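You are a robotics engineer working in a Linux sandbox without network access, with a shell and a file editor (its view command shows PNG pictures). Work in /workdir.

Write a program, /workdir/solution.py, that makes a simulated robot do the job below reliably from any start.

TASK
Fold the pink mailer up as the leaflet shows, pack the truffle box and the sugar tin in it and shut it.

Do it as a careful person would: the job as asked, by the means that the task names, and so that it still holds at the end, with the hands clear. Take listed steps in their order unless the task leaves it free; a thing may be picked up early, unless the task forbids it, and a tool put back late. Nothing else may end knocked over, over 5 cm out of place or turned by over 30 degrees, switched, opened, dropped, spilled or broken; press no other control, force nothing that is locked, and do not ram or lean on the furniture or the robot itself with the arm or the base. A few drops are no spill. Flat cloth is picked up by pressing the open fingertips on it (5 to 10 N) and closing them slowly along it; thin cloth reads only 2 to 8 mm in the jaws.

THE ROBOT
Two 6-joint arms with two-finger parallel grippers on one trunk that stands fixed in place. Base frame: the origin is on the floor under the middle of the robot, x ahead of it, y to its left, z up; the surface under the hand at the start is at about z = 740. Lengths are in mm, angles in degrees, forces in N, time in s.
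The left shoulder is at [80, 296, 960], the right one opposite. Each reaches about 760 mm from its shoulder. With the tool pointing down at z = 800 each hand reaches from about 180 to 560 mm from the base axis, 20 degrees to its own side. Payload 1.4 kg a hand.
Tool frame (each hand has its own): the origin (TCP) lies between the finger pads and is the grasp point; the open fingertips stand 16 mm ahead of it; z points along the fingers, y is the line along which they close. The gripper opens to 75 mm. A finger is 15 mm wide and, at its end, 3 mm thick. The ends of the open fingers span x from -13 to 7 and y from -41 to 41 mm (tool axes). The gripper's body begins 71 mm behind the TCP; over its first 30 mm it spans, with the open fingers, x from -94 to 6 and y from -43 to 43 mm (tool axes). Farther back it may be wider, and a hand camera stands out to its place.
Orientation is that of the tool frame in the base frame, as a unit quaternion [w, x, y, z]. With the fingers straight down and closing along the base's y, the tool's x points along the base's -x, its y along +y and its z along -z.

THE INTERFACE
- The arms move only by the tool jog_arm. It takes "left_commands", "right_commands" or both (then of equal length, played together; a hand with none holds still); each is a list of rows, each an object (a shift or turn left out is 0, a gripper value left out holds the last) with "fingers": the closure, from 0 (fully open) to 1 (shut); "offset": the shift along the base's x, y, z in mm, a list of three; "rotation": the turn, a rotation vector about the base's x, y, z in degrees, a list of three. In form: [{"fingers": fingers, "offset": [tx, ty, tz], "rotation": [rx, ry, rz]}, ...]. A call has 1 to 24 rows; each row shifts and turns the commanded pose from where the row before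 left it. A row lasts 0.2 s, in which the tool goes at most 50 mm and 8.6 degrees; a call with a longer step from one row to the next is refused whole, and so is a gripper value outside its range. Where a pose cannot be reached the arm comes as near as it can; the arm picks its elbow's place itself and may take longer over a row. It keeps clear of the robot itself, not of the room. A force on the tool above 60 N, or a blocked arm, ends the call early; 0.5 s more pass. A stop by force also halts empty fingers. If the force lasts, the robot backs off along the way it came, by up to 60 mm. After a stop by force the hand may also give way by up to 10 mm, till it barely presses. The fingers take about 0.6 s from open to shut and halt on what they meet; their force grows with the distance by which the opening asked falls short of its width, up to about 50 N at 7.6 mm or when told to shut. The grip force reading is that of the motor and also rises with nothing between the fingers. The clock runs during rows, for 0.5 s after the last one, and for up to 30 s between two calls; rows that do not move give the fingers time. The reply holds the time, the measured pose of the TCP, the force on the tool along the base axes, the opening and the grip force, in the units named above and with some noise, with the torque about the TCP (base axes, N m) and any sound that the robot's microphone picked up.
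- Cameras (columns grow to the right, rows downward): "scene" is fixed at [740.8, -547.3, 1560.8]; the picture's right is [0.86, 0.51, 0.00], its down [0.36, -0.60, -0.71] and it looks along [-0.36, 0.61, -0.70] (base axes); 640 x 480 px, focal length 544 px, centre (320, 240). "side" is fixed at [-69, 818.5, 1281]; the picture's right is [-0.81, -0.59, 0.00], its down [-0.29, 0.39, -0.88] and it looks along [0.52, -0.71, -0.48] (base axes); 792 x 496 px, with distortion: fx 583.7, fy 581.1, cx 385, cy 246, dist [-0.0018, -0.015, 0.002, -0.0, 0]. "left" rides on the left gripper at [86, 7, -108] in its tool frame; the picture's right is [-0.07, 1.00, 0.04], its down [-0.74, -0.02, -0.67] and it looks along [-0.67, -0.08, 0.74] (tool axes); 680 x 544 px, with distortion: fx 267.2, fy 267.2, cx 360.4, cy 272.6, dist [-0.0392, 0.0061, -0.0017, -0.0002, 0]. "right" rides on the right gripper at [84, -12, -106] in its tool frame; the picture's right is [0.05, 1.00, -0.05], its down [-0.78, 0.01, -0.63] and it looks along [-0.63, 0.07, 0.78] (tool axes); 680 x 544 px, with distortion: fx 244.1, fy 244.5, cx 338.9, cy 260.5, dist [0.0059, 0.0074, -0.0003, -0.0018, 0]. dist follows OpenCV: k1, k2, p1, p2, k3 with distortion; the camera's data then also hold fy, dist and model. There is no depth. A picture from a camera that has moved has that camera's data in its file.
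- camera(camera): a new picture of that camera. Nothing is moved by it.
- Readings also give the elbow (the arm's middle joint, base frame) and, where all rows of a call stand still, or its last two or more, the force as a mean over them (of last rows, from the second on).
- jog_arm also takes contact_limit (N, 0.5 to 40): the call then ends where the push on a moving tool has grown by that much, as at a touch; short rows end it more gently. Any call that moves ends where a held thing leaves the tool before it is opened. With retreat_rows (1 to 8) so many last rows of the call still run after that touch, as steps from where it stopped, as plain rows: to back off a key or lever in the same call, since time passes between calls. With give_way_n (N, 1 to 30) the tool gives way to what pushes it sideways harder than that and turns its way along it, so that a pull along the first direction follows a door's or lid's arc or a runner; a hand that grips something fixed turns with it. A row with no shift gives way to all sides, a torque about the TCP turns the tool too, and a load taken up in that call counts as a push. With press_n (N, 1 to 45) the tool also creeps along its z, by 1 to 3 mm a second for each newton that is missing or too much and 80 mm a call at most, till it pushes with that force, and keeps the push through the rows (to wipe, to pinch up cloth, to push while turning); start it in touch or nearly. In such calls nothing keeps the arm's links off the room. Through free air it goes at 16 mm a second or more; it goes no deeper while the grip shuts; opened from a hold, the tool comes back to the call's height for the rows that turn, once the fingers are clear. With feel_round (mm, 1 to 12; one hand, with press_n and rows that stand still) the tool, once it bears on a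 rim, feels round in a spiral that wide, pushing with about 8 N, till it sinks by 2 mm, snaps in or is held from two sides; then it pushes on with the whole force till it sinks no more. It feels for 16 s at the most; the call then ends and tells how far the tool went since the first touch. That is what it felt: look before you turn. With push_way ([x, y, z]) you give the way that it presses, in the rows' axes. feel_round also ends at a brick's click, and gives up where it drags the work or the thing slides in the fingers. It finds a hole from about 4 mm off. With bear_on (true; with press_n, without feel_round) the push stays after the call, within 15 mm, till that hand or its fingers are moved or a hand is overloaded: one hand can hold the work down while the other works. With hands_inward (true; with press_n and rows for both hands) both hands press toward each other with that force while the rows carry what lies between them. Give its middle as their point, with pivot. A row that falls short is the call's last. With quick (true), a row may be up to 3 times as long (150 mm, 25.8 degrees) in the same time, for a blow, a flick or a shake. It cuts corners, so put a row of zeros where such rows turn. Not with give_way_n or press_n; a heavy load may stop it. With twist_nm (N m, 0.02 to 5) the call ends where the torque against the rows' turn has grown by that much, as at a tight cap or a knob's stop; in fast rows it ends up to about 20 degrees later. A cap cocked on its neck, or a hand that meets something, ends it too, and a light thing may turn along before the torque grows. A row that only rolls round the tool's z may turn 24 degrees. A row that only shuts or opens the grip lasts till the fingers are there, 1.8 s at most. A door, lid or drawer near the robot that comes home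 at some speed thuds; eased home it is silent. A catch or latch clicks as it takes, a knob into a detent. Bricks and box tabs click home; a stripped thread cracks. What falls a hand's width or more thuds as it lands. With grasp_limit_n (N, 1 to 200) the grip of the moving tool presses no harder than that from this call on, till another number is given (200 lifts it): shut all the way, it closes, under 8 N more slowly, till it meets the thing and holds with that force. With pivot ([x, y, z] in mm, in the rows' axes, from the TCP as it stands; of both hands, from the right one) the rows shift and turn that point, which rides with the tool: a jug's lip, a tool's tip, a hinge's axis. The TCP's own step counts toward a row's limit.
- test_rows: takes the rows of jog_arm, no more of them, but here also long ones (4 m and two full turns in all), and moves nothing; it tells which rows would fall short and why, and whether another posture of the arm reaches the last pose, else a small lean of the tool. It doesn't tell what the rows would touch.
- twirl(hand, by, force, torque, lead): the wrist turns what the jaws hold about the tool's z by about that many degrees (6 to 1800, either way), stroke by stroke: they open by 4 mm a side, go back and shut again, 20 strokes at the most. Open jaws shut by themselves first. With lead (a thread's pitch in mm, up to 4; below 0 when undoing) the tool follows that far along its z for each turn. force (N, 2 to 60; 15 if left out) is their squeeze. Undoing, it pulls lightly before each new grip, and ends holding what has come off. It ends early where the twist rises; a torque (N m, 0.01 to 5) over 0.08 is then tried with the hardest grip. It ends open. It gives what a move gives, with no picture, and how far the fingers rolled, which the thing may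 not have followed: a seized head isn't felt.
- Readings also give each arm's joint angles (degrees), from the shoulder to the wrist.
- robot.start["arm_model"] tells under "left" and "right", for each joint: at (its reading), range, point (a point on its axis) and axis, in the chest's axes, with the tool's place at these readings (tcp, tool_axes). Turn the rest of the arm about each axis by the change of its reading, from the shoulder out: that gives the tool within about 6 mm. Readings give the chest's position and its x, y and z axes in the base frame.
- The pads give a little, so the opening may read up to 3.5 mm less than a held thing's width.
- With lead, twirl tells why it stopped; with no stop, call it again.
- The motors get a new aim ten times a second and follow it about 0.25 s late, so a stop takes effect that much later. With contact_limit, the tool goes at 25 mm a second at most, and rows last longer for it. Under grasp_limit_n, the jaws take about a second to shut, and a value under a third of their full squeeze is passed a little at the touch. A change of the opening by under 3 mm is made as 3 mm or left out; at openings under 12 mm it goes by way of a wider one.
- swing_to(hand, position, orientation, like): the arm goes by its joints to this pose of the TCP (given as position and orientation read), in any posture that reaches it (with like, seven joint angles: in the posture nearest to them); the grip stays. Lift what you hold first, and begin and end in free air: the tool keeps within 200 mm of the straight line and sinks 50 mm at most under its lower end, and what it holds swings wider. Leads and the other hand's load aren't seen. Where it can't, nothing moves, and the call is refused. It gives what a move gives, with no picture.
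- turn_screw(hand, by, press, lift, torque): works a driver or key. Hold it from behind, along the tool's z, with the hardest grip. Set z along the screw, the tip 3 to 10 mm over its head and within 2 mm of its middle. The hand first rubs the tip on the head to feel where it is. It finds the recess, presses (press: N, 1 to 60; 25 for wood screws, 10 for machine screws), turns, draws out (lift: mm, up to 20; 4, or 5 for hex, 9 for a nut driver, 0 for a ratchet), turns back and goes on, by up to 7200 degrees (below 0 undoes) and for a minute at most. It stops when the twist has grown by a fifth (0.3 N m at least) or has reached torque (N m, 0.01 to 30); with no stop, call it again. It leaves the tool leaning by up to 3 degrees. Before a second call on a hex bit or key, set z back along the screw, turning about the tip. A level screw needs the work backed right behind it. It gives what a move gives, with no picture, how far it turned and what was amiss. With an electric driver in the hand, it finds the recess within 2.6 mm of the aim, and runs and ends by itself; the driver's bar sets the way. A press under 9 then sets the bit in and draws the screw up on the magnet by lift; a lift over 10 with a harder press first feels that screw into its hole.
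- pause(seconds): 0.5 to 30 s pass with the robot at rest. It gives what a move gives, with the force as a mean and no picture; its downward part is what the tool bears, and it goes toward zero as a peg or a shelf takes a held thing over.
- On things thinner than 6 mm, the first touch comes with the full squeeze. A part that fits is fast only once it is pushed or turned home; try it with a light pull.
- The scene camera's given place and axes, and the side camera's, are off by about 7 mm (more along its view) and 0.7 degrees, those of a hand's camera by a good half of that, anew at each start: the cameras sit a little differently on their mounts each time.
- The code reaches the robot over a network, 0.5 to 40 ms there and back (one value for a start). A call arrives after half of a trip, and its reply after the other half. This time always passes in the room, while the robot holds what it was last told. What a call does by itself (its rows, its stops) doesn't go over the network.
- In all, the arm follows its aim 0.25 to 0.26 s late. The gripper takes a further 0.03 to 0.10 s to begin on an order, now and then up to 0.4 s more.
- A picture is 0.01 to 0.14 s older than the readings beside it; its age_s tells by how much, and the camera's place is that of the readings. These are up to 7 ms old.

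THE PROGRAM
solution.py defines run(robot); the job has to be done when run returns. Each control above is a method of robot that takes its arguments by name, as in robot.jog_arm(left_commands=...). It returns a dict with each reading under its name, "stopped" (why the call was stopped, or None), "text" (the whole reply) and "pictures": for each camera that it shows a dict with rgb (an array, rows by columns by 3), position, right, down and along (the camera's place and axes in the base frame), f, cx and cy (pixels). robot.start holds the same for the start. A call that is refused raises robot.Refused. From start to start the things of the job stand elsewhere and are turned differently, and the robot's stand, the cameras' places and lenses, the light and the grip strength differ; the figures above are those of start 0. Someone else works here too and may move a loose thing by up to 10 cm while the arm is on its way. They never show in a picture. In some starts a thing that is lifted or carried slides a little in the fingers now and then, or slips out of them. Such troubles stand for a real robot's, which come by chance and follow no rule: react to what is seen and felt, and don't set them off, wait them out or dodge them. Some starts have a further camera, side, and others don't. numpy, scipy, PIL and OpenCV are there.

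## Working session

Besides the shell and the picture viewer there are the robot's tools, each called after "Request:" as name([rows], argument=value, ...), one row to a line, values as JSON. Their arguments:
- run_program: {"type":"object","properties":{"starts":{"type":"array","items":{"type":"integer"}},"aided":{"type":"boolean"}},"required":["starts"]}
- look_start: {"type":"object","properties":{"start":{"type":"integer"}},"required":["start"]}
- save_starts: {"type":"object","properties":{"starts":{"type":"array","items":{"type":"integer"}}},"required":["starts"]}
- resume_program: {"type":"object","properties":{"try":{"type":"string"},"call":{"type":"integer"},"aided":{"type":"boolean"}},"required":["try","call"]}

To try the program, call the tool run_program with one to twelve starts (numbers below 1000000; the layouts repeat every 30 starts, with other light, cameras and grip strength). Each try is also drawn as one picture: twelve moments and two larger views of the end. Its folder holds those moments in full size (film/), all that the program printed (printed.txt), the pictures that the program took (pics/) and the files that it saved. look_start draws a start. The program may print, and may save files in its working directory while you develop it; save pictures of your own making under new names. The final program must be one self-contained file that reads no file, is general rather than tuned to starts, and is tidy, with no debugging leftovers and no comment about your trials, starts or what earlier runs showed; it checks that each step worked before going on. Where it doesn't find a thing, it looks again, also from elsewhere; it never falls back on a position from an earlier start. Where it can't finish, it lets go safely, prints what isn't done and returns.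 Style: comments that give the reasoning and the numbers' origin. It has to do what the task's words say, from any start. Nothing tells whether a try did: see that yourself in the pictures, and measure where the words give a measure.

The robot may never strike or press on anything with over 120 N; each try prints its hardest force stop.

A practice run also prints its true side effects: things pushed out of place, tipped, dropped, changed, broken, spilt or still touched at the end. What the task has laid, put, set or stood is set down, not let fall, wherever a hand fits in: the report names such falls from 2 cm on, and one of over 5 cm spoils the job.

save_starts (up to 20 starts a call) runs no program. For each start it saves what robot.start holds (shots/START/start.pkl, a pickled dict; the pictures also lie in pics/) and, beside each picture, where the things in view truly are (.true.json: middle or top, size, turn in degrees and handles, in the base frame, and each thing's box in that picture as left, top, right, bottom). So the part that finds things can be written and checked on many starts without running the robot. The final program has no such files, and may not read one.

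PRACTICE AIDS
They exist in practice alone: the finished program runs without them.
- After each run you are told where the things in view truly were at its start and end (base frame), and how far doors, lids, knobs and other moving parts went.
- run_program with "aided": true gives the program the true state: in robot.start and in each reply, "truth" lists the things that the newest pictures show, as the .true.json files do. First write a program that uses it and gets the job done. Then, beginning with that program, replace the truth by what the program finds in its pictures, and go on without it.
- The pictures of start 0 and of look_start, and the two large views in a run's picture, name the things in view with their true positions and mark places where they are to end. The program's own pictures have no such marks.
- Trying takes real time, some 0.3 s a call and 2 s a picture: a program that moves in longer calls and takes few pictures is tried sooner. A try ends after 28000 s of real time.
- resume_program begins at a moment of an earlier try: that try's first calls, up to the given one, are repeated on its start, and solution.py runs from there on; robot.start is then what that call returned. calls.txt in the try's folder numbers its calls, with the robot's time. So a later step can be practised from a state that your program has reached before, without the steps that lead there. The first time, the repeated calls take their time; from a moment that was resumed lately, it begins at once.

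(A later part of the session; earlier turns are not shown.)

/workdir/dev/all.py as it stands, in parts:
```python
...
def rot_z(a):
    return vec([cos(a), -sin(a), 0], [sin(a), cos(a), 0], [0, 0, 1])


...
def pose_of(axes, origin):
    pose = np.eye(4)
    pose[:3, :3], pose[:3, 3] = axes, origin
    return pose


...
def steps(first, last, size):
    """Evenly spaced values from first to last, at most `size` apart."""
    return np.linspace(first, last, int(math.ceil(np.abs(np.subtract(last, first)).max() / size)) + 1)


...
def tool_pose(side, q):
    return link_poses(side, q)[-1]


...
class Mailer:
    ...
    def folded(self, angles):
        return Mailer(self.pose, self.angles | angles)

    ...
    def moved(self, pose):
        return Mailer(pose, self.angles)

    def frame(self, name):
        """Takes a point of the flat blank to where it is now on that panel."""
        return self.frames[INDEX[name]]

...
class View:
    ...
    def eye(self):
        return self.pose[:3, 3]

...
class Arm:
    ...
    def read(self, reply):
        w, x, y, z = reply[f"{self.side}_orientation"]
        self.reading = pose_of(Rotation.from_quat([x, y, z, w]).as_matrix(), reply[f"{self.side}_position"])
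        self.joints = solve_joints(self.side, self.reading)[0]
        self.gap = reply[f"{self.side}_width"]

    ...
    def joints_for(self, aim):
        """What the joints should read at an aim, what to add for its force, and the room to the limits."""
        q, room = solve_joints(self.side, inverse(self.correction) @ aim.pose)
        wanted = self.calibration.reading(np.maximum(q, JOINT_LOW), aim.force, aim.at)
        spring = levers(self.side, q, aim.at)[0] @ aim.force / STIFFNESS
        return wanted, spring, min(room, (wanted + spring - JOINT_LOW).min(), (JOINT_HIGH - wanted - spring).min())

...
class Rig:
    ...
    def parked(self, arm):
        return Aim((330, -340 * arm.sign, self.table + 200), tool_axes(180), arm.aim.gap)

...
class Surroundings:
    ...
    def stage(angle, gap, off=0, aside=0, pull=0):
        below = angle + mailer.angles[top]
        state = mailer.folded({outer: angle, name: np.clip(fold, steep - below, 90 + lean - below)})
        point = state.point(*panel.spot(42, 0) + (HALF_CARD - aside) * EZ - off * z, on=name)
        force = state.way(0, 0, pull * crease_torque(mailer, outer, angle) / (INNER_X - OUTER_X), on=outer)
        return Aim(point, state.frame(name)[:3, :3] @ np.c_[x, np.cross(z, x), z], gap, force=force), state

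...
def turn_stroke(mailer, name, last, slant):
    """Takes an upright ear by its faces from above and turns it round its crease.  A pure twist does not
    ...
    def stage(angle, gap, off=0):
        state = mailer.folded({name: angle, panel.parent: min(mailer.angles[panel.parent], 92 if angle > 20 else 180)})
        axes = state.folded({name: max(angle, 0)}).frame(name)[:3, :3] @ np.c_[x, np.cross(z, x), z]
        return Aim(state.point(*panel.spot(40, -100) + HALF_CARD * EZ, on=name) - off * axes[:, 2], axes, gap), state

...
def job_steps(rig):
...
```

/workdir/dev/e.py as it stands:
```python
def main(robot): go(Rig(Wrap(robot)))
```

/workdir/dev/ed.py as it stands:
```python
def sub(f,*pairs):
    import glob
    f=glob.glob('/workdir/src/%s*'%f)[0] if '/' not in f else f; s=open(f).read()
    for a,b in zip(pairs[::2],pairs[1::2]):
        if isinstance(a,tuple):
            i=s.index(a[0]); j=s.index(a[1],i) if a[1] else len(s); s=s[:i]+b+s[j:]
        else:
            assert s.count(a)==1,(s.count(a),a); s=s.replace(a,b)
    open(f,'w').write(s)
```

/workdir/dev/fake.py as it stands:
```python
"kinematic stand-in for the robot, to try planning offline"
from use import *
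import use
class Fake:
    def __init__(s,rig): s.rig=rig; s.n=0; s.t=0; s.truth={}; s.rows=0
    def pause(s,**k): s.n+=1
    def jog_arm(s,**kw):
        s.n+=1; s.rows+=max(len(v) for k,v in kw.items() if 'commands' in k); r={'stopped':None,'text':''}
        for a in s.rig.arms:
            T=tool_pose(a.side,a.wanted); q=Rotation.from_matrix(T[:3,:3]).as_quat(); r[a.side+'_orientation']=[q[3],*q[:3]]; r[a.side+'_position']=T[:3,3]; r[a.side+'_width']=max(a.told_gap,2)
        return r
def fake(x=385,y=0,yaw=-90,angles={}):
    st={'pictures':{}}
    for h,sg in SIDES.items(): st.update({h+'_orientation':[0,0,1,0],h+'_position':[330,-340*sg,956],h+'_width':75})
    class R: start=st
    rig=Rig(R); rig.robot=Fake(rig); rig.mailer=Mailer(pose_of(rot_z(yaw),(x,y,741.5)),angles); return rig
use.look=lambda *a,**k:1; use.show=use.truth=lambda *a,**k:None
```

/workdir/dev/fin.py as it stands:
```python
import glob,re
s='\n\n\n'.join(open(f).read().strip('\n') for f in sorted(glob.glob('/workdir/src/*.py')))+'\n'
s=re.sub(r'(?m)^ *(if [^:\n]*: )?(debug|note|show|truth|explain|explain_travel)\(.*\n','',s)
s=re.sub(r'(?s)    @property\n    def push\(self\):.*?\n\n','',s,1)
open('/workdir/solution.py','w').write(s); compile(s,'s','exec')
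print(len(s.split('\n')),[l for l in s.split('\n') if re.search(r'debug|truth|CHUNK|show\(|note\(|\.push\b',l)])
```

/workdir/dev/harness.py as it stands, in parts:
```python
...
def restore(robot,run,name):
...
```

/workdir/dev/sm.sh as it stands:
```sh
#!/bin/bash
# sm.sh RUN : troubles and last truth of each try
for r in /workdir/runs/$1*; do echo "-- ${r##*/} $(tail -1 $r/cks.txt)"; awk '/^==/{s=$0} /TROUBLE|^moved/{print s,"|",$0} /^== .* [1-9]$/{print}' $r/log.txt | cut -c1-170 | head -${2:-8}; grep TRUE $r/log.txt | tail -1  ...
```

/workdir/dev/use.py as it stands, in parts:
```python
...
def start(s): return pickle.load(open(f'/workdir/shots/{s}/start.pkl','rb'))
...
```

```bash
cd /workdir; sed -n 255,305p src/i_flaps.py; cat src/k_lid.py
```

```text
def take_over_stroke(mailer, side, slant):
    """High on the ear, so that the fingers will clear the front ear."""
    grip = partial(ear_grip, side=side, spot=(35, 106), lean=slant)
    return [grip(mailer, gap=36, off=45), grip(mailer, gap=36), grip(mailer.folded({f"{side} back ear": 90}), gap=0)]


def hold_back_wall(rig, arm, angle):
    """Turns the back wall to this angle by the ear in the jaws.  The hand then acts like a weight of 7 N that hangs
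    over the base, which keeps the wall up and the tray flat without any push along the table."""
    mailer, holds = rig.mailer, []
    for stage in steps(mailer.angles["back wall"], angle, 4):
        turn = mailer.way(stage - mailer.angles["back wall"], 0, 0)
        pose = motion(np.r_[0, 0, 0, turn], mailer.point(0, WALL_Y, 0)) @ arm.aim.pose
        point = mailer.point(EAR_X / 2 * arm.sign, WALL_Y - np.interp(stage, (HAND_OVER, 88), (52, 38)), 45)
        holds.append(Aim(point, pose[:3, :3], 0, place(inverse(pose), point), -7 * EZ))
    rig.move(arm, *holds, speed=8)
    rig.mailer = mailer.folded({"back wall": angle, f"{arm.side} back ear": 90})
    free = holds[-1].slack().but(gap=30)
    arm.way_out = [free.but(gap=0), free, free, free.but(-50 * free.axes[:, 2])]
    show(rig, arm); truth(rig, "scene")


def pull_back_wall(rig, arm):
    plans = (partial(pull_stroke, side=arm.side, slant=slant) for slant in (0, 3, 6, 10, 14))
    holds = partial(floor_holds, columns=(0, 20, 33, 39, 45))
    start, astride, *aims = set_up(rig, arm, plans, [f"{arm.side} back ear"], holds)
    rig.move(arm, start, astride, speed=15)
    rig.move(arm, aims[0], rest=3)
    work(rig, arm, *aims, speed=10)
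    show(rig, arm); truth(rig, "scene")
    rig.mailer = rig.mailer.folded({"back wall": HAND_OVER})
    hold_back_wall(rig, arm, HAND_OVER)
    let_go(rig, rig.other(arm))


def raise_back_wall(rig, arm):
    """No hand can turn with the wall all the way, so the other one turns it half way and then hands it over.
    Leaves this hand holding it."""
    helper = rig.other(arm)
    if rig.mailer.angles["back wall"] < HAND_OVER - 6:
        pull_back_wall(rig, helper)
    plans = (partial(take_over_stroke, side=arm.side, slant=slant) for slant in (2, 6, -2, 10))
    start, astride, grip = set_up(rig, arm, plans, [f"{arm.side} back ear"], creases=["back wall"])
    rig.move(arm, start, astride, speed=15)
    rig.move(arm, grip, rest=3)
    hold_back_wall(rig, arm, rig.mailer.angles["back wall"])
    let_go(rig, helper)
    rig.park(helper)
    # At 90 degrees the ear would stand on the base, and the wings be in the side walls' way.


# ------------------------------------------------------------------------------------------------
# The lid.
# ------------------------------------------------------------------------------------------------

LID_PARTS = ["lid", "tuck flap", "front wall"]
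PRESS_RADIUS = 58  # so far from its hinge a fingertip presses the lid, while the other one hangs outside
TUCKED = 116  # the tuck flap's fold on its way in; under 105 degrees its end would land on the front wall


def flap_grip(mailer, name, across, hand, gap, off=0, force=(0, 0, 0)):
    """A stage with the jaws astride a flap, or drawn back by `off`.  `hand` gives the tool's x and z in the flap."""
    axes = mailer.frame(name)[:3, :3] @ np.c_[hand[0], np.cross(hand[1], hand[0]), hand[1]]
    point = mailer.point(*PANEL[name].spot(42, across) + HALF_CARD * EZ, on=name)
    return Aim(point - off * axes[:, 2], axes, gap, force=force), mailer


def wing_stroke(mailer, name, slant, turn):
    """Takes an upright wing by its faces and twists it round its crease by `turn`, which spares the lid's
    own crease.  From there the outer fingertip pushes it nearly flat.  It then rests at about 98 degrees,
    far enough in to stop the tuck flap from being folded too far."""
    panel = PANEL[name]
    hand = panel.away * cos(slant) - EY * sin(slant), -EY * cos(slant) - panel.away * sin(slant)

    def gripping(angle, gap, off=0):
        return flap_grip(mailer.folded({name: angle}), name, 185, hand, gap, off)

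    def pushing(angle, share):
        state, axes = mailer.folded({name: angle}), gripping(turn, 0)[0].axes
        force = state.way(0, 0, share * crease_torque(mailer, name, angle) / 46, on=name)
        outer_tip = TIP + 12 * np.cross(*hand)[2] * EY
        return Aim(state.point(*panel.spot(46, 185), on=name), axes, 24, outer_tip, force), state

    first = min(mailer.angles[name], turn)
    return [gripping(first, 36, 45), gripping(first, 36), *(gripping(angle, 0) for angle in steps(first, turn, 7)),
            *(pushing(angle, 1) for angle in steps(turn, 169, 7)), *(pushing(angle, 0) for angle in steps(169, 98, 10)),
            gripping(98, 30), gripping(98, 30, 48)]


def crease_wing(rig, arm):
    name = f"{arm.side} lid wing"
    plans = (partial(wing_stroke, name=name, slant=slant, turn=turn) for slant in (56, 50, 62) for turn in (88, 78))
    start, astride, *aims = set_up(rig, arm, plans, [name], front_holds)
    pushing = [k for k, aim in enumerate(aims) if aim.force.any()]
    rig.move(arm, start, astride, speed=15)
    rig.move(arm, aims[0], rest=3)
    work(rig, arm, *aims[:pushing[0]])
    work(rig, arm, aims[pushing[0]], speed=12)
    drive(rig, arm, aims[pushing[0]:pushing[-1] + 1], 1, 6, 3, speed=12)
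    rig.robot.pause(seconds=6)
    show(rig, arm); truth(rig, arm.side)
    work(rig, arm, *aims[pushing[-1] + 1:])
    finish_stroke(rig, arm, {"lid": 0, name: 98})


def tuck_stroke(mailer, sign, across, slant, turn):
    """Takes the tuck flap by its faces and twists it to 112 degrees; at 115 it would meet the wings.  The hand
    can only dip by `turn`, so the lid is leant back for the rest, and brought upright again afterward."""
    hand = sign * EX * sin(slant) - EY * cos(slant), -sign * EX * cos(slant) - EY * sin(slant)

    def stage(lid, fold, gap=0, off=0, push=0):
        state = mailer.folded({"lid": lid, "tuck flap": fold})
        return flap_grip(state, "tuck flap", across * sign, hand, gap, off, state.way(0, 0, push, on="lid"))

    lid, fold = mailer.angles["lid"], mailer.angles["tuck flap"]
    # Each of the two creases takes about 1.5 N at the lid's far end.
    return [stage(lid, fold, 36, 45), stage(lid, fold, 36), stage(lid, fold),
            *(stage(*angles, push=-1) for angles in steps((lid, fold), (-4, turn + 4), 7)[1:]),
            *(stage(turn - angle, angle, push=-3) for angle in steps(turn + 10, 112, 7)),
            *(stage(*angles) for angles in steps((turn - 100, 100), (5, 64), 10)),
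            stage(0, 64, 30), stage(0, 64, 30, 44)]


def crease_tuck(rig, arm):
    plans = (partial(tuck_stroke, sign=arm.sign, across=across, slant=slant, turn=turn)
             for turn in (80, 74) for slant in (38, 33, 43) for across in (10, 20))
    start, astride, *aims = set_up(rig, arm, plans, ["tuck flap"], front_holds)
    deepest = max(k for k, aim in enumerate(aims) if aim.force.any())
    rig.move(arm, start, astride, speed=15)
    rig.move(arm, aims[0], rest=3)
    drive(rig, arm, aims[:deepest + 1], 1, 3, 2, speed=12)
    rig.robot.pause(seconds=6)
    show(rig, arm); truth(rig, arm.side)
    work(rig, arm, *aims[deepest + 1:], speed=15)
    finish_stroke(rig, arm, {"lid": 0, "tuck flap": 64})


def lid_press(mailer, sign, across, lean, angle, slant, gap, force):
    """A stage with the rear fingertip on the lid, while the tuck flap slides down the front wall."""
    hand, lid = tool_axes(90 - 90 * sign, (lean * sign, 0)), PANEL["lid"]
    state = mailer.folded({"lid": angle, "tuck flap": np.interp(angle, (67, 90), (106, 90))})
    return Aim(state.point(*lid.spot(PRESS_RADIUS, across * sign), on="lid"), mailer.axes @ rot_x(slant) @ hand,
               gap, (6, hand[1, 1] * gap / 2, 16), state.way(0, 0, force, on="lid")), state


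def pressing_stroke(mailer, sign, across, lean):
    stage, first = partial(lid_press, mailer, sign, across, lean, slant=6, gap=OPEN), min(mailer.angles["lid"], 85)
    stages = [stage(angle, force=5) for angle in steps(first, 91, 4)]
    (touching, _), (shut, state) = stages[0], stages[-1]
    return [(touching.slack(40 * EZ), mailer), (touching.slack(), mailer), *stages, (shut.slack(), state),
            (shut.slack(70 * EZ), state)]


def closing_strokes(mailer, sign, across, lean):
    """The jaws straddle the corner between lid and tuck flap.  First the front fingertip folds the flap.  Then both
    swing the lid over until the flap is 15 mm inside.  Last the front one comes out, while the rear one pushes on."""
    hand, lid, tuck = tool_axes(90 - 90 * sign, (lean * sign, 0)), PANEL["lid"], PANEL["tuck flap"]
    first, loose = mailer.angles["lid"], min(mailer.angles[tuck.name], 100)

    def straddling(angle, fold, slant, off_lid):
        state = mailer.folded({"lid": angle, tuck.name: fold})
        gap = min((45 * sin(fold) + 2 + off_lid) / cos(angle - slant), OPEN)
        on_flap = np.interp(fold, (loose, TUCKED), (0, 3.4))
        lever = lid.length + 45 * cos(fold) - gap * sin(angle - slant)
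        on_lid = (crease_torque(mailer, "lid", angle) - on_flap * (45 + lid.length * cos(fold))) / lever
        force = state.way(0, 0, on_flap, on=tuck.name) + state.way(0, 0, on_lid * (angle > first), on="lid")
        return Aim(state.point(*tuck.spot(45, across * sign), on=tuck.name), mailer.axes @ rot_x(slant) @ hand,
                   gap, (6, -hand[1, 1] * gap / 2, 16), force), state

    def folding(fold):
        # If the lid is half shut already, the fingertip lifts it a little, so that the flap clears the front wall.
        angle = np.interp(fold, (85, TUCKED), (first, upright))
        return straddling(angle, fold, max(angle - 35, 0), 10)

    def swinging(angle):
        # From 36 degrees on the hand turns with the lid, so that its fingertips need not slide.
        return straddling(angle, TUCKED, max(angle - 45, -angle / 4), 0)

    press, upright = partial(lid_press, mailer, sign, across, lean), min(first, 50)
    return ([(folding(loose)[0].slack(25 * EZ), mailer), *map(folding, np.interp(range(7), (0, 4), (loose, TUCKED))),
             *map(swinging, steps(upright, 67, 5)[1:])],
            [press(68, 14, 60, 5), press(70, 6, 60, 5),
             *pressing_stroke(mailer.folded({"lid": 72}), sign, across, lean)[2:]])


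def lid_plan(rig, arm, stroke, stages_of=list):
    plans = (partial(stroke, sign=arm.sign, across=across, lean=lean)
             for lean in (30, 38, 46, 22) for across in (10, 25, 40))
    return choose(plans, lambda plan: (rig.room(arm, aim, None, state, LID_PARTS)
                                       for aim, state in stages_of(plan(rig.mailer))), 3)


def press_home(rig, arm, stroke):
    """Only the spring of the tuck flap against the front wall keeps the lid shut.  So the lid is held down
    until its own crease has slackened as far as it will, which takes some 15 s."""
    *aims, slack, clear = (aim for aim, _ in stroke)
    rig.move(arm, *aims, speed=10)
    show(rig, arm); truth(rig, "right")
    if arm.point[2] > slack.point[2] + 30:
        raise Trouble("the lid does not go down")
    # The flap wedges against the front wall on its last millimetres.
    rig.move(arm, slack.but(force=-(17 + 3 * rig.attempt) * EZ), speed=10)
    rig.robot.pause(seconds=20)
    show(rig, arm); truth(rig, "right")
    rig.move(arm, aims[-1], slack, clear, speed=10)
    rig.mailer = stroke[-1][1]
    inspect(rig, ["lid", "tuck flap"])


def tuck_in(rig, arm):
    """The other hand holds the tray at a front corner, where the wing comes last, until the flap is inside."""
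    plan = lid_plan(rig, arm, closing_strokes, itertools.chain.from_iterable)
    aims = set_up(rig, arm, [lambda mailer: plan(mailer)[0]], LID_PARTS, partial(rim_holds, rows=(-33,), gap=32))
    closing, pressing = plan(rig.mailer)
    # The last 25 degrees are taken in one go: at a halt the flap could get loose just above the wall.
    track(rig, arm, [*np.array_split(aims[:-5], len(aims) // 2 - 2), aims[-5:], aims[-1:]])
    if arm.point[2] > aims[-1].point[2] + 12:
        raise Trouble("the tuck flap does not go in")
    # Any push to the side would slide the tray once it is free.  What stiff joints took in downward push is kept.
    extra = min(arm.aim.force[2] - aims[-1].force[2], 0) * EZ
    work(rig, arm, aims[-1].but(force=aims[-1].force * EZ + extra))
    rig.mailer = closing[-1][1]
    let_go(rig, rig.other(arm))
    rig.park(rig.other(arm))
    show(rig, arm); truth(rig, arm.side)
    press_home(rig, arm, [(aim.but(force=aim.force + extra * aim.force.any()), state) for aim, state in pressing])


def press_lid(rig, arm):
    plan = lid_plan(rig, arm, pressing_stroke)
    rig.bring({arm: plan(rig.mailer)[0][0]})
    look(rig, *rig.arms)
    press_home(rig, arm, plan(rig.mailer))
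```

```bash
cd /workdir/dev; cat > t2.py <<'E'
import glob,re,collections
rows={}
for f in sorted(glob.glob('/workdir/runs/1[2-5]*_start*/log.txt')):
    s=int(re.search(r'start(\d+)',f)[1]); t=open(f).read()
    out=[]
    for key in ('fold the left front ear 0','pack the truffle box 0'):
        i=t.find('== '+key)
        m=re.findall(r'look \w* \[([-\d.]+) ([-\d.]+) ?\] ([-\d.]+)',t[:i]) if i>0 else None
        out.append('(%.0f,%.0f,%.0f)'%(float(m[-1][0]),float(m[-1][1]),float(m[-1][2])+90) if m else '-')
    if out[0]!='-': rows.setdefault(s%30,[]).append('>'.join(out))
for k in sorted(rows): print(k,*rows[k][-4:])
E
python t2.py; cat ../runs/158_start212/cks.txt | tr '\n' ';'
```

```text
0 (400,1,-1)>(421,4,0) (397,-3,0)>(424,0,0) (401,32,-1)>-
1 (384,2,-0)>(425,-4,-0) (376,-4,-1)>(424,1,-1) (379,3,-1)>(422,-2,1)
2 (428,3,0)>(428,0,-0) (423,-2,0)>(427,-9,1) (422,1,-1)>(421,1,-2)
3 (421,-1,1)>(428,-1,2) (421,-2,0)>(426,-3,1) (419,-2,0)>(422,2,2)
4 (350,-0,-0)>(425,-1,-2) (363,-5,-0)>(426,-5,0) (354,3,-1)>(424,2,0)
5 (418,-8,1)>(421,-8,2) (425,-5,-2)>(427,-7,-2) (420,-4,1)>(420,2,-1)
6 (360,-1,0)>(416,4,-3) (354,2,1)>(425,-1,-0) (355,-7,0)>(425,-4,1)
7 (422,-5,0)>(425,-9,-1) (421,-0,-0)>(426,-2,-1) (425,-1,0)>(412,-1,1)
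8 (422,-2,-0)>(424,-0,-1) (425,0,1)>- (419,-2,0)>(425,-2,1)
9 (421,-1,-1)>(412,-0,0) (419,1,-0)>(418,1,-1) (425,1,0)>(432,1,2)
10 (424,6,-0)>(415,1,0) (423,2,0)>(428,4,1) (423,4,-1)>(429,-6,1)
11 (419,-9,-2)>(416,-13,-3) (418,-4,-2)>(420,-4,-3) (417,-1,-1)>(422,-4,-0)
12 (412,2,1)>- (426,3,0)>(420,-0,-1) (418,3,-0)>(422,2,1)
13 (422,-1,0)>(422,-2,-2) (422,0,-0)>(429,-0,1)
14 (424,-1,0)>(428,-3,-1) (423,1,1)>(424,-6,3)
15 (444,29,-0)>(446,-6,2) (454,34,1)>(455,-10,2) (452,21,-0)>(458,-0,1)
16 (395,-3,-0)>(417,-2,-2) (392,-1,-2)>(419,-2,-0)
17 (420,-4,-0)>(421,-12,0) (419,-7,-0)>(424,-5,1)
18 (412,-1,-1)>(411,-4,-0) (405,5,-1)>(411,7,-1)
19 (435,-1,0)>(438,-4,2) (423,-1,0)>(421,-9,-0)
20 (419,-4,0)>(424,-2,1)
21 (366,3,1)>- (371,-1,3)>(427,-7,1) (368,-3,0)>(424,-1,-0)
22 (373,-2,0)>(416,-4,-0) (374,2,-1)>(430,-6,1)
23 (376,7,1)>(426,4,0)
24 (420,1,0)>(424,1,1)
25 (392,-1,1)>(418,1,1) (404,-1,2)>(413,-2,0)
26 (426,-1,0)>(431,-7,2) (429,1,-0)>(421,2,1)
27 (397,2,-0)>(412,2,-2) (396,1,-1)>(430,0,-0)
28 (391,-0,-1)>(414,-2,-3) (393,-2,-1)>(423,-4,-2)
29 (423,2,0)>(421,-10,1)
cal 61 115;llbe 101 189;flbe 118 214;lrbe 137 242;frbe 154 270;lfw 176 303;ffw 197 348;flfe 217 393;frfe 238 436;lliw 257 470;lriw 276 503;rlow 297 540;rrow 318 579;crs 369 673;cls 394 719;ptb 419 764;pst 445 804;frlw 467 842;fllw 489 887;ftf 509 932;til 557 1011;
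```

```bash
cd /workdir/dev; cat > sweep.py <<'E'
from fake import *
import use, itertools
run_,keys=sys.argv[1],sys.argv[2].split(',')
XS=eval(sys.argv[3]) if len(sys.argv)>3 else (345,370,400,425,455)
YS=eval(sys.argv[4]) if len(sys.argv)>4 else (-35,-15,0,15,35)
TS=eval(sys.argv[5]) if len(sys.argv)>5 else (0,)
use.debug=use.note=lambda *a:None
rooms=[]
use.explain=lambda r,o:rooms.append(r); use.explain_travel=lambda *a:None
order=[l.split()[0] for l in open('/workdir/runs/%s/cks.txt'%run_)]
class Stop(Exception): pass
for key in keys:
  print('==',key)
  for t in TS:
    for x in XS:
        row=[]
        for y in YS:
            rig=restore(None,run_+'/',order[order.index(key)-1]); rig.robot=Fake(rig); rig.robot.start={}
            rig.surroundings=None; rig.goods={}
            rig.mailer=rig.mailer.moved(pose_of(rot_z(t-90),(x,y,rig.mailer.middle[2])))
            for a in rig.arms:
                a.correction=np.eye(4); a.way_out=[]; a.aim=rig.parked(a); a.wanted=a.joints=a.joints_for(a.aim)[0]; a.told=tool_pose(a.side,a.wanted)
            use.work_place=lambda rig:rig.mailer.pose
            use.save=lambda *a:None; use.print=lambda *a:None
            step=next(s for s in job_steps(rig) if ''.join(w[0] for w in s.text.split() if w!='the')==key)
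            rooms.clear(); res=''
            def stop(*a): raise Stop
            use.latch_side=stop
            try: step.action()
            except Trouble as e: res='!'+str(e).split()[-1]
            except Stop: pass
            row.append('%9s'%(('%.0f'%min(rooms) if rooms else 'ok')+res))
        print(t,x,*row,flush=True)
E
(time python sweep.py 158_start212 llbe,flbe,lrbe,frbe,lfw,ffw,flfe > s1.txt 2>&1 &) ; time timeout 560 python sweep.py 158_start212 frfe,lliw,lriw,rlow,rrow,crs > s2.txt 2>&1; cat s1.txt s2.txt
```

```text
== llbe
0 345        ok        ok        ok        ok        ok
0 370        ok        ok        ok        ok        ok
0 400        ok        ok        ok        ok        ok
0 425        ok        ok        ok        ok        ok
0 455        ok        ok        ok        ok        ok
== flbe
0 345        ok        ok        ok        ok        ok
0 370        ok        ok        ok        ok        ok
0 400        ok        ok        ok        ok        ok
0 425        ok        ok        ok        ok        ok
0 455        ok        ok        ok        ok        ok
== lrbe
0 345        ok        ok        ok        ok        ok
0 370        ok        ok        ok        ok        ok
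0 400        ok        ok        ok        ok        ok
0 425        ok        ok        ok        ok        ok
0 455        ok        ok        ok        ok        ok
== frbe
0 345        ok        ok        ok        ok        ok
0 370        ok        ok        ok        ok        ok
0 400        ok        ok        ok        ok        ok
0 425        ok        ok        ok        ok        ok
0 455        ok        ok        ok        ok        ok
== lfw
0 345        ok        ok        ok        ok        ok
0 370        ok        ok        ok        ok        ok
0 400        ok        ok        ok        ok        ok
0 425        ok        ok        ok        ok        ok
0 455        ok        ok        ok        ok        ok
== ffw
0 345        ok        ok        ok        ok        ok
0 370        ok        ok        ok        ok        ok
0 400        ok        ok        ok        ok        ok
0 425        ok        ok        ok        ok        ok
0 455        ok        ok        ok        ok        ok
== flfe
0 345 -inf!room         3        ok        ok        ok
0 370        -0        ok        ok        ok        ok
0 400        -1        ok        ok        ok        ok
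0 425         4        ok        ok        ok        ok
0 455         1        ok        ok        ok        ok
== frfe
0 345        ok        ok         5        -2 -inf!room
0 370        ok        ok        ok         3 -inf!room
0 400        ok        ok        ok         1 -inf!room
0 425        ok        ok         6         1 -inf!room
0 455        ok        ok        ok         2 -inf!room
== lliw
0 345        ok        ok        ok        ok        ok
0 370        ok        ok        ok        ok        ok
0 400        ok        ok        ok        ok        ok
0 425        ok        ok        ok        ok        ok
0 455        ok        ok        ok        ok        ok
== lriw
0 345        ok        ok        ok        ok        ok
0 370        ok        ok        ok        ok        ok
0 400        ok        ok        ok        ok        ok
0 425        ok        ok        ok        ok        ok
0 455        ok        ok        ok        ok        ok
== rlow
0 345        ok        ok        ok        ok        ok
0 370        ok        ok        ok        ok        ok
0 400        ok        ok        ok        ok        ok
0 425        ok        ok        ok        ok        ok
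0 455        ok        ok        ok        ok        ok
== rrow
0 345        ok        ok        ok        ok        ok
0 370        ok        ok        ok        ok        ok
0 400        ok        ok        ok        ok        ok
0 425        ok        ok        ok        ok        ok
0 455        ok        ok        ok        ok        ok
== crs
0 345         3         3         3         3         3
0 370         3         3         3         3         3
0 400         3         3         3         3         3
0 425         3         3         3         3         1
0 455        -0         1         1        -3        -3
real	3m27.714s
user	3m26.087s
sys	0m0.084s

real	4m25.532s
user	4m23.738s
sys	0m0.090s
```

```bash
cd /workdir/dev; cat > p.py <<'E'
from ed import sub
sub('i_','def turn_stroke(mailer, name, last, slant):','def turn_stroke(mailer, name, last, slant, straight):',
'state.folded({name: max(angle, 0)}).frame(name)','state.folded({name: max(angle, straight)}).frame(name)',
'''    first, rest = mailer.angles[name], 0.6 * last
    return [stage(first, 56, 50), stage(first, 56), stage(max(first, 0), 56),
            *(stage(angle, 0) for angle in np.r_[steps(max(first, 0), last, 7.5), steps(last, rest, 7.5)]),''',
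'''    first, gripped, rest = mailer.angles[name], max(mailer.angles[name], straight), 0.6 * last
    return [stage(first, 56, 50), stage(first, 56), stage(gripped, 56),
            *(stage(angle, 0) for angle in np.r_[steps(gripped, last, 7.5), steps(last, rest, 7.5)]),''',
'''    plans = (partial(turn_stroke, name=name, last=150, slant=slant) for slant in (15, 22, 8, 0, 30))''',
'''    plans = (partial(turn_stroke, name=name, last=150, slant=slant, straight=straight)
             for straight in (0, 9, 18) for slant in (15, 22, 8, 0, 30))''')
E
python p.py; (python sweep.py 158_start212 flfe "(335,370,410,460)" "(-45,-25,0,25,45)" "(-5,0,5)" > s1.txt 2>&1 &) ; time timeout 560 python sweep.py 158_start212 frfe "(335,370,410,460)" "(-45,-25,0,25,45)" "(-5,0,5)" > s2.txt 2>&1; sleep 20; cat s1.txt s2.txt
```

```text
== flfe
-5 335        ok        ok        ok        ok        ok
-5 370        ok        ok        ok        ok        ok
-5 410        ok        ok        ok        ok        ok
-5 460         4        ok        ok        ok        ok
0 335        ok        ok        ok        ok        ok
0 370        ok        ok        ok        ok        ok
0 410        ok        ok        ok        ok        ok
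0 460        ok        ok        ok        ok        ok
5 335        ok        ok        ok        ok        ok
5 370        ok        ok        ok        ok        ok
5 410        ok        ok        ok        ok        ok
5 460        ok        ok        ok        ok        ok
== frfe
-5 335        ok        ok        ok        ok        ok
-5 370        ok        ok        ok        ok        ok
-5 410        ok        ok        ok        ok        ok
-5 460        ok        ok        ok        ok        ok
0 335        ok        ok        ok        ok        ok
0 370        ok        ok        ok        ok        ok
0 410        ok        ok        ok        ok        ok
0 460        ok        ok        ok        ok         2
5 335        ok        ok        ok        ok        ok
5 370        ok        ok        ok        ok        ok
5 410        ok        ok        ok        ok        ok
5 460        ok        ok        ok         3 -inf!room
real	1m4.403s
user	1m3.701s
sys	0m0.068s
```

```bash
cd /workdir/dev; echo "def main(robot): go(auto(robot,'158:flfe'))" > e.py; ./mk.sh; grep -n "def auto" -A14 seq.py; cat mk.sh; nohup sh -c 'python sweep.py 158_start212 cls,frlw,fllw,ftf,til "(390,410,435,465)" "(-25,0,25)" "(-4,0,4)" > s1.txt 2>&1; python sweep.py 158_start212 flbe,frbe,lfw,ffw,lliw,rlow,rrow,crs "(340,400,465)" "(-42,0,42)" "(-5,5)" > s2.txt 2>&1' > /dev/null 2>&1 &
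```

```text
#!/bin/bash
cd /workdir; cat src/*.py dev/harness.py dev/seq.py dev/e.py > solution.py; python -m py_compile solution.py
```

Request:
resume_program(try="158_start210", call=231, aided=true)

```text
start 210: the program ran to its end; ended at 1181 s after 427 calls; force stops 0; side effects: none; picture: runs/159_start210/film.png
truly, at the start (base frame, mm): pink mailer middle [398.0, 102.0, 742.0], turned -152.0 degrees; truffle box middle [396.0, 504.0, 751.0], turned -9.0 degrees; pink mailer inside top [399.0, 98.0, 743.0], turned -152.0 degrees; sugar tin middle [480.0, -221.0, 749.0], turned 160.0 degrees; battery middle [398.0, -325.0, 755.0], turned -138.0 degrees; battery middle [370.0, -294.0, 755.0], turned -138.0 degrees; battery rest middle [384.0, -310.0, 748.0], turned -138.0 degrees; pink mailer front wall middle [355.0, 183.0, 742.0], turned to 0.0 degrees (shut 90.0, open 0.0); pink mailer left front ear middle [458.0, 237.0, 742.0], turned to -0.0 degrees (shut 90.0, open 0.0); pink mailer right front ear middle [252.0, 128.0, 742.0], turned to -0.0 degrees (shut 90.0, open 0.0); pink mailer left outer wall middle [510.0, 161.0, 742.0], turned to -0.0 degrees (shut 90.0, open 0.0); pink mailer left wall top middle [543.0, 178.0, 742.0], turned to 0.0 degrees (shut 90.0, open 0.0); copper post middle [174.0, 538.0, 771.0], turned 13.0 degrees; white globe middle [573.0, -340.0, 766.0], turned 17.0 degrees; white globe middle [555.0, -281.0, 766.0], turned 17.0 degrees; pink mailer left inner wall middle [575.0, 195.0, 742.0], turned to 0.0 degrees (shut 90.0, open 0.0)
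truly, at the end (base frame, mm): pink mailer middle [419.0, 0.0, 742.0], turned -91.0 degrees; truffle box middle [452.0, -5.0, 754.0], turned -91.0 degrees; pink mailer inside top [423.0, 0.0, 743.0], turned -91.0 degrees; sugar tin middle [400.0, -13.0, 752.0], turned -133.0 degrees; battery middle [370.0, -294.0, 755.0], turned -138.0 degrees; battery middle [398.0, -325.0, 755.0], turned -138.0 degrees; battery rest middle [384.0, -310.0, 748.0], turned -138.0 degrees; white globe middle [555.0, -281.0, 766.0], turned 17.0 degrees; pink mailer right wall top middle [418.0, -90.0, 809.0], turned to 91.5 degrees (shut 90.0, open 0.0); pink mailer left wall top middle [421.0, 90.0, 808.0], turned to 93.5 degrees (shut 90.0, open 0.0); white globe middle [573.0, -340.0, 766.0], turned 17.0 degrees; copper post middle [174.0, 538.0, 771.0], turned 13.0 degrees; pink mailer left front ear middle [388.0, 91.0, 774.0], turned to 89.5 degrees (shut 90.0, open 0.0); pink mailer right front ear middle [385.0, -89.0, 774.0], turned to 89.5 degrees (shut 90.0, open 0.0); pink mailer right outer wall middle [418.0, -93.0, 775.0], turned to 89.6 degrees (shut 90.0, open 0.0); pink mailer left outer wall middle [421.0, 94.0, 775.0], turned to 89.6 degrees (shut 90.0, open 0.0)
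truly, parts that move: pink mailer front wall turns from 90 (shut) to 0 (open) degrees: 0 at the start, 0 to 160.4 on the way, 89.4 at the end; pink mailer left front ear turns from 90 (shut) to 0 (open) degrees: -0 at the start, -75.7 to 148.7 on the way, 89.5 at the end; pink mailer right front ear turns from 90 (shut) to 0 (open) degrees: -0 at the start, -75.7 to 149.7 on the way, 89.5 at the end; pink mailer left outer wall turns from 90 (shut) to 0 (open) degrees: -0 at the start, -1.3 to 90.6 on the way, 89.6 at the end; pink mailer left wall top turns from 90 (shut) to 0 (open) degrees: 0 at the start, 0 to 94.9 on the way, 93.5 at the end; pink mailer left inner wall turns from 90 (shut) to 0 (open) degrees: 0 at the start, 0 to 132.1 on the way, 85.9 at the end; pink mailer right lid wing turns from 90 (shut) to 0 (open) degrees: 0 at the start, 0 to 171.3 on the way, 101.2 at the end; pink mailer right outer wall turns from 90 (shut) to 0 (open) degrees: -0 at the start, -0.1 to 90.5 on the way, 89.6 at the end
The mailer is folded, packed and shut.
```

```bash
cd /workdir/dev; ./sm.sh 159; head -12 ../runs/159_start210/log.txt | cut -c1-200; head -3 ../runs/159_start210/notes.txt; cat s1.txt s2.txt; pgrep -f sweep.py
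```

```text
-- 159_start210 til 654 1167
 #654 TRUE [419, 0, 742] -91 fw=89 l=91 tf=88 lfe=90 low=90 lwt=94 liw=86 llw=102 rfe=90 rwt=92 riw=88 rlw=101
== fold the right front ear 0
#237 look rl [401.7 32.8] -91.8 rfe=-41(+1)
 #238 near l [-130.2 -1.8 9.9] err [-0.2 -1.8 -0.6] push [-0.1 0.1 0. ] w 40.3
 #239 hold l [-130.6 -1. 1. ] err [-0.7 -2.7 -0.5] push [0.3 0.5 -3.5] w 39.9
 #240 hold l [-129.7 0.6 1. ] err [0.1 -1.1 -0.5] push [0.5 0.7 -12.6] w 39.9
 #244 r [54.2 -36.6 39. ] err [-1.2 1.2 -1.5] push [0.1 -0.1 0.4] w 2.3
 #245 TRUE [401, 32, 742] -92 fw=91 lfe=88 lbe=89 lwt=1 rfe=150 rbe=89
#250 look rl [400.9 32.2] -92.2 fw=92(+0) rfe=87(-1)
 #251 TRUE [401, 32, 742] -92 fw=91 lfe=88 lbe=89 lwt=1 rfe=88 rbe=89
== lift the left inner wall 0
#256 look lr [400. 32.3] -92.1
 #257 near r [-0.6 -0.1 11.4] err [-0.6 -0.1 0.9] push [0.1 -0.1 -0. ] w 40.3
{'name': 'right front ear', 'last': 150, 'slant': 8, 'straight': 9} [-130.   -0.] [ 1.6  4.4 -8.8]
{'name': 'left inner wall', 'last': 66, 'across': 0, 'pitch': 8, 'push': 6.8} [0. 0.] [-1.9  1.8 -9.7]
{'name': 'right inner wall', 'last': 66, 'across': 0, 'pitch': 8, 'push': 6.8} [-70.  -0.] [ 2.1  1.6 -9.7]
== cls
-4 390         3         3         3
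-4 410         3         3         3
-4 435         3         3         3
-4 465         3         3         3
0 390         3         3         3
0 410         3         3         3
0 435         3         3         3
0 465         3         3         3
4 390         3         3         3
4 410         3         3         3
4 435         3         3         3
4 465         3         3         3
== frlw
-4 390        ok        ok        ok
-4 410        ok        ok        ok
-4 435        ok        ok        ok
-4 465        ok        ok        ok
0 390        ok        ok        ok
0 410        ok        ok        ok
0 435        ok        ok        ok
0 465        ok        ok        ok
4 390        ok        ok        ok
4 410        ok        ok        ok
4 435        ok        ok        ok
4 465 -inf!room -inf!room        ok
== fllw
-4 390        ok        ok        ok
-4 410        ok        ok        ok
-4 435        ok        ok        ok
-4 465        ok         0 -inf!room
0 390        ok        ok        ok
0 410        ok        ok        ok
0 435        ok        ok        ok
0 465        ok        ok        ok
4 390        ok        ok        ok
4 410        ok        ok        ok
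4 435        ok        ok        ok
4 465        ok        ok        ok
== ftf
-4 390         2         2         5
-4 410         5         5         5
-4 435         5         5         5
-4 465         5         5         5
0 390         5         5         5
0 410         5         5         5
0 435         5         5         5
0 465 -inf!room         2         2
4 390         5         5         5
4 410         5         5         5
4 435        -1         2         2
4 465 -inf!room -inf!room -inf!room
== til
Traceback (most recent call last):
  File "/workdir/dev/sweep.py", line 29, in <module>
    try: step.action()
         ~~~~~~~~~~~^^
  File "<string>", line 82, in act
  File "/workdir/dev/all.py", line 2580, in tuck_in
    press_home(rig, arm, [(aim.but(force=aim.force + extra * aim.force.any()), state) for aim, state in pressing])
    ~~~~~~~~~~^^^^^^^^^^^^^^^^^^^^^^^^^^^^^^^^^^^^^^^^^^^^^^^^^^^^^^^^^^^^^^^^^^^^^^^^^^^^^^^^^^^^^^^^^^^^^^^^^^^^
  File "/workdir/dev/all.py", line 2561, in press_home
    inspect(rig, ["lid", "tuck flap"])
    ~~~~~~~^^^^^^^^^^^^^^^^^^^^^^^^^^^
  File "/workdir/dev/all.py", line 1320, in inspect
    likeness, angle = lid_by_print(views, rig.mailer)
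                      ~~~~~~~~~~~~^^^^^^^^^^^^^^^^^^^
  File "/workdir/dev/all.py", line 567, in lid_by_print
    return max((likeness(angle), angle) for angle in steps(66, 94, 0.5))
  File "/workdir/dev/all.py", line 567, in <genexpr>
    return max((likeness(angle), angle) for angle in steps(66, 94, 0.5))
                ~~~~~~~~^^^^^^^
  File "/workdir/dev/all.py", line 563, in likeness
    shades = [sample(view.rgb[..., 1], view.pixels(points), 0) for view in views]
                                                                           ^^^^^
TypeError: 'int' object is not iterable
== flbe
-5 340        ok        ok        ok
-5 400        ok        ok        ok
-5 465        ok        ok        ok
5 340        ok        ok        ok
5 400        ok        ok        ok
5 465        ok        ok        ok
== frbe
-5 340        ok        ok        ok
-5 400        ok        ok        ok
-5 465        ok        ok        ok
5 340        ok        ok        ok
5 400        ok        ok        ok
5 465        ok        ok        ok
== lfw
-5 340        ok        ok        ok
-5 400        ok        ok        ok
-5 465        ok        ok        ok
5 340        ok        ok        ok
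5 400        ok        ok        ok
5 465        ok        ok        ok
== ffw
-5 340         4         3         6
-5 400        ok        ok        ok
-5 465        ok        ok        ok
5 340        ok        ok        ok
5 400        ok        ok        ok
5 465        ok        ok        ok
== lliw
-5 340        ok        ok        ok
-5 400        ok        ok        ok
-5 465        ok        ok        ok
5 340        ok        ok        ok
5 400        ok        ok        ok
5 465        ok        ok        ok
== rlow
-5 340        ok        ok        ok
-5 400        ok        ok        ok
-5 465        ok        ok        ok
5 340        ok        ok        ok
5 400        ok        ok        ok
5 465        ok        ok        ok
== rrow
-5 340        ok        ok        ok
-5 400        ok        ok        ok
-5 465        ok        ok        ok
5 340        ok        ok        ok
5 400        ok        ok        ok
5 465        ok        ok        ok
== crs
-5 340        -2        -1         1
-5 400         3         3         2
-5 465 -inf!room -inf!room        -3
5 340         3         3         3
5 400         3         3         3
5 465 -inf!room        -3 -inf!room
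```

```bash
cd /workdir/dev; python fin.py; cd ..; python -m py_compile solution.py; wc -l solution.py; grep -nE "debug\(|truth|pickle|open\(|show\(|note\(|explain|CHUNK" solution.py | head; md5sum solution.py; cp solution.py dev/final_160.py; rm -rf src_160; cp -r src src_160
```

```text
2674 []
2673 solution.py
671:        # What no model explains is the joints' play: about 1 mm and 0.3 degrees at the tool.
1193:    if miss > 2.8:  # twice what the joints' play explains
cdc8638f752bf874bb31b3b89a179b3c  solution.py
/workdir/dev/fin.py:4: DeprecationWarning: 'count' is passed as positional argument
  s=re.sub(r'(?s)    @property\n    def push\(self\):.*?\n\n','',s,1)
```

Request:
run_program(starts=[240])

```text
start 240: the program ran to its end; ended at 1075 s after 527 calls; force stops 0; side effects: none; picture: runs/160_start240/film.png
truly, at the start (base frame, mm): pink mailer middle [398.0, 102.0, 742.0], turned -152.0 degrees; truffle box middle [396.0, 504.0, 751.0], turned -9.0 degrees; pink mailer inside top [399.0, 98.0, 743.0], turned -152.0 degrees; sugar tin middle [480.0, -221.0, 749.0], turned 160.0 degrees; copper post middle [188.0, 619.0, 771.0], turned 62.0 degrees; copper post middle [174.0, 538.0, 771.0], turned 13.0 degrees; battery middle [398.0, -325.0, 755.0], turned -138.0 degrees; copper post middle [193.0, 719.0, 771.0], turned 41.0 degrees; battery rest middle [384.0, -310.0, 748.0], turned -138.0 degrees; battery middle [370.0, -294.0, 755.0], turned -138.0 degrees; napkin holder middle [364.0, 704.0, 755.0], turned -79.0 degrees; white globe middle [573.0, -340.0, 766.0], turned 17.0 degrees; marquee heart middle [533.0, -576.0, 754.0], turned -105.0 degrees; white globe middle [555.0, -281.0, 766.0], turned 17.0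 degrees; copper post middle [133.0, 786.0, 771.0], turned -15.0 degrees; globe holder middle [593.0, -301.0, 746.0], turned -73.0 degrees
truly, at the end (base frame, mm): pink mailer middle [421.0, 1.0, 742.0], turned -92.0 degrees; truffle box middle [454.0, 1.0, 754.0], turned -92.0 degrees; sugar tin middle [400.0, -10.0, 752.0], turned 133.0 degrees; battery middle [370.0, -294.0, 755.0], turned -138.0 degrees; battery middle [398.0, -325.0, 755.0], turned -138.0 degrees; battery rest middle [384.0, -310.0, 748.0], turned -138.0 degrees; white globe middle [555.0, -281.0, 766.0], turned 17.0 degrees; white globe middle [573.0, -340.0, 766.0], turned 17.0 degrees; pink mailer left wall top middle [424.0, 91.0, 808.0], turned to 93.8 degrees (shut 90.0, open 0.0); pink mailer right wall top middle [418.0, -89.0, 808.0], turned to 93.5 degrees (shut 90.0, open 0.0); pink mailer left front ear middle [391.0, 92.0, 774.0], turned to 89.5 degrees (shut 90.0, open 0.0); copper post middle [174.0, 538.0, 771.0], turned 13.0 degrees; pink mailer left outer wall middle [424.0, 95.0, 775.0], turned to 89.6 degrees (shut 90.0, open 0.0); pink mailer right outer wall middle [418.0, -92.0, 775.0], turned to 89.6 degrees (shut 90.0, open 0.0); pink mailer left inner wall middle [423.0, 87.0, 775.0], turned to 85.6 degrees (shut 90.0, open 0.0); pink mailer right inner wall middle [418.0, -85.0, 775.0], turned to 85.9 degrees (shut 90.0, open 0.0)
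truly, parts that move: pink mailer front wall turns from 90 (shut) to 0 (open) degrees: 0 at the start, 0 to 160.9 on the way, 89.4 at the end; pink mailer left front ear turns from 90 (shut) to 0 (open) degrees: -0 at the start, -77.2 to 149.7 on the way, 89.5 at the end; pink mailer right front ear turns from 90 (shut) to 0 (open) degrees: -0 at the start, -77.2 to 149.2 on the way, 89.5 at the end; pink mailer left outer wall turns from 90 (shut) to 0 (open) degrees: -0 at the start, -1.4 to 90.5 on the way, 89.6 at the end; pink mailer right lid wing turns from 90 (shut) to 0 (open) degrees: 0 at the start, 0 to 170.6 on the way, 100.9 at the end; pink mailer back wall turns from 90 (shut) to 0 (open) degrees: -0 at the start, -0.3 to 91.1 on the way, 90.8 at the end; pink mailer right outer wall turns from 90 (shut) to 0 (open) degrees: -0 at the start, -0 to 90.4 on the way, 89.6 at the end; pink mailer left back ear turns from 90 (shut) to 0 (open) degrees: 0 at the start, 0 to 156.5 on the way, 89.5 at the end
The mailer is folded, packed and shut.
```

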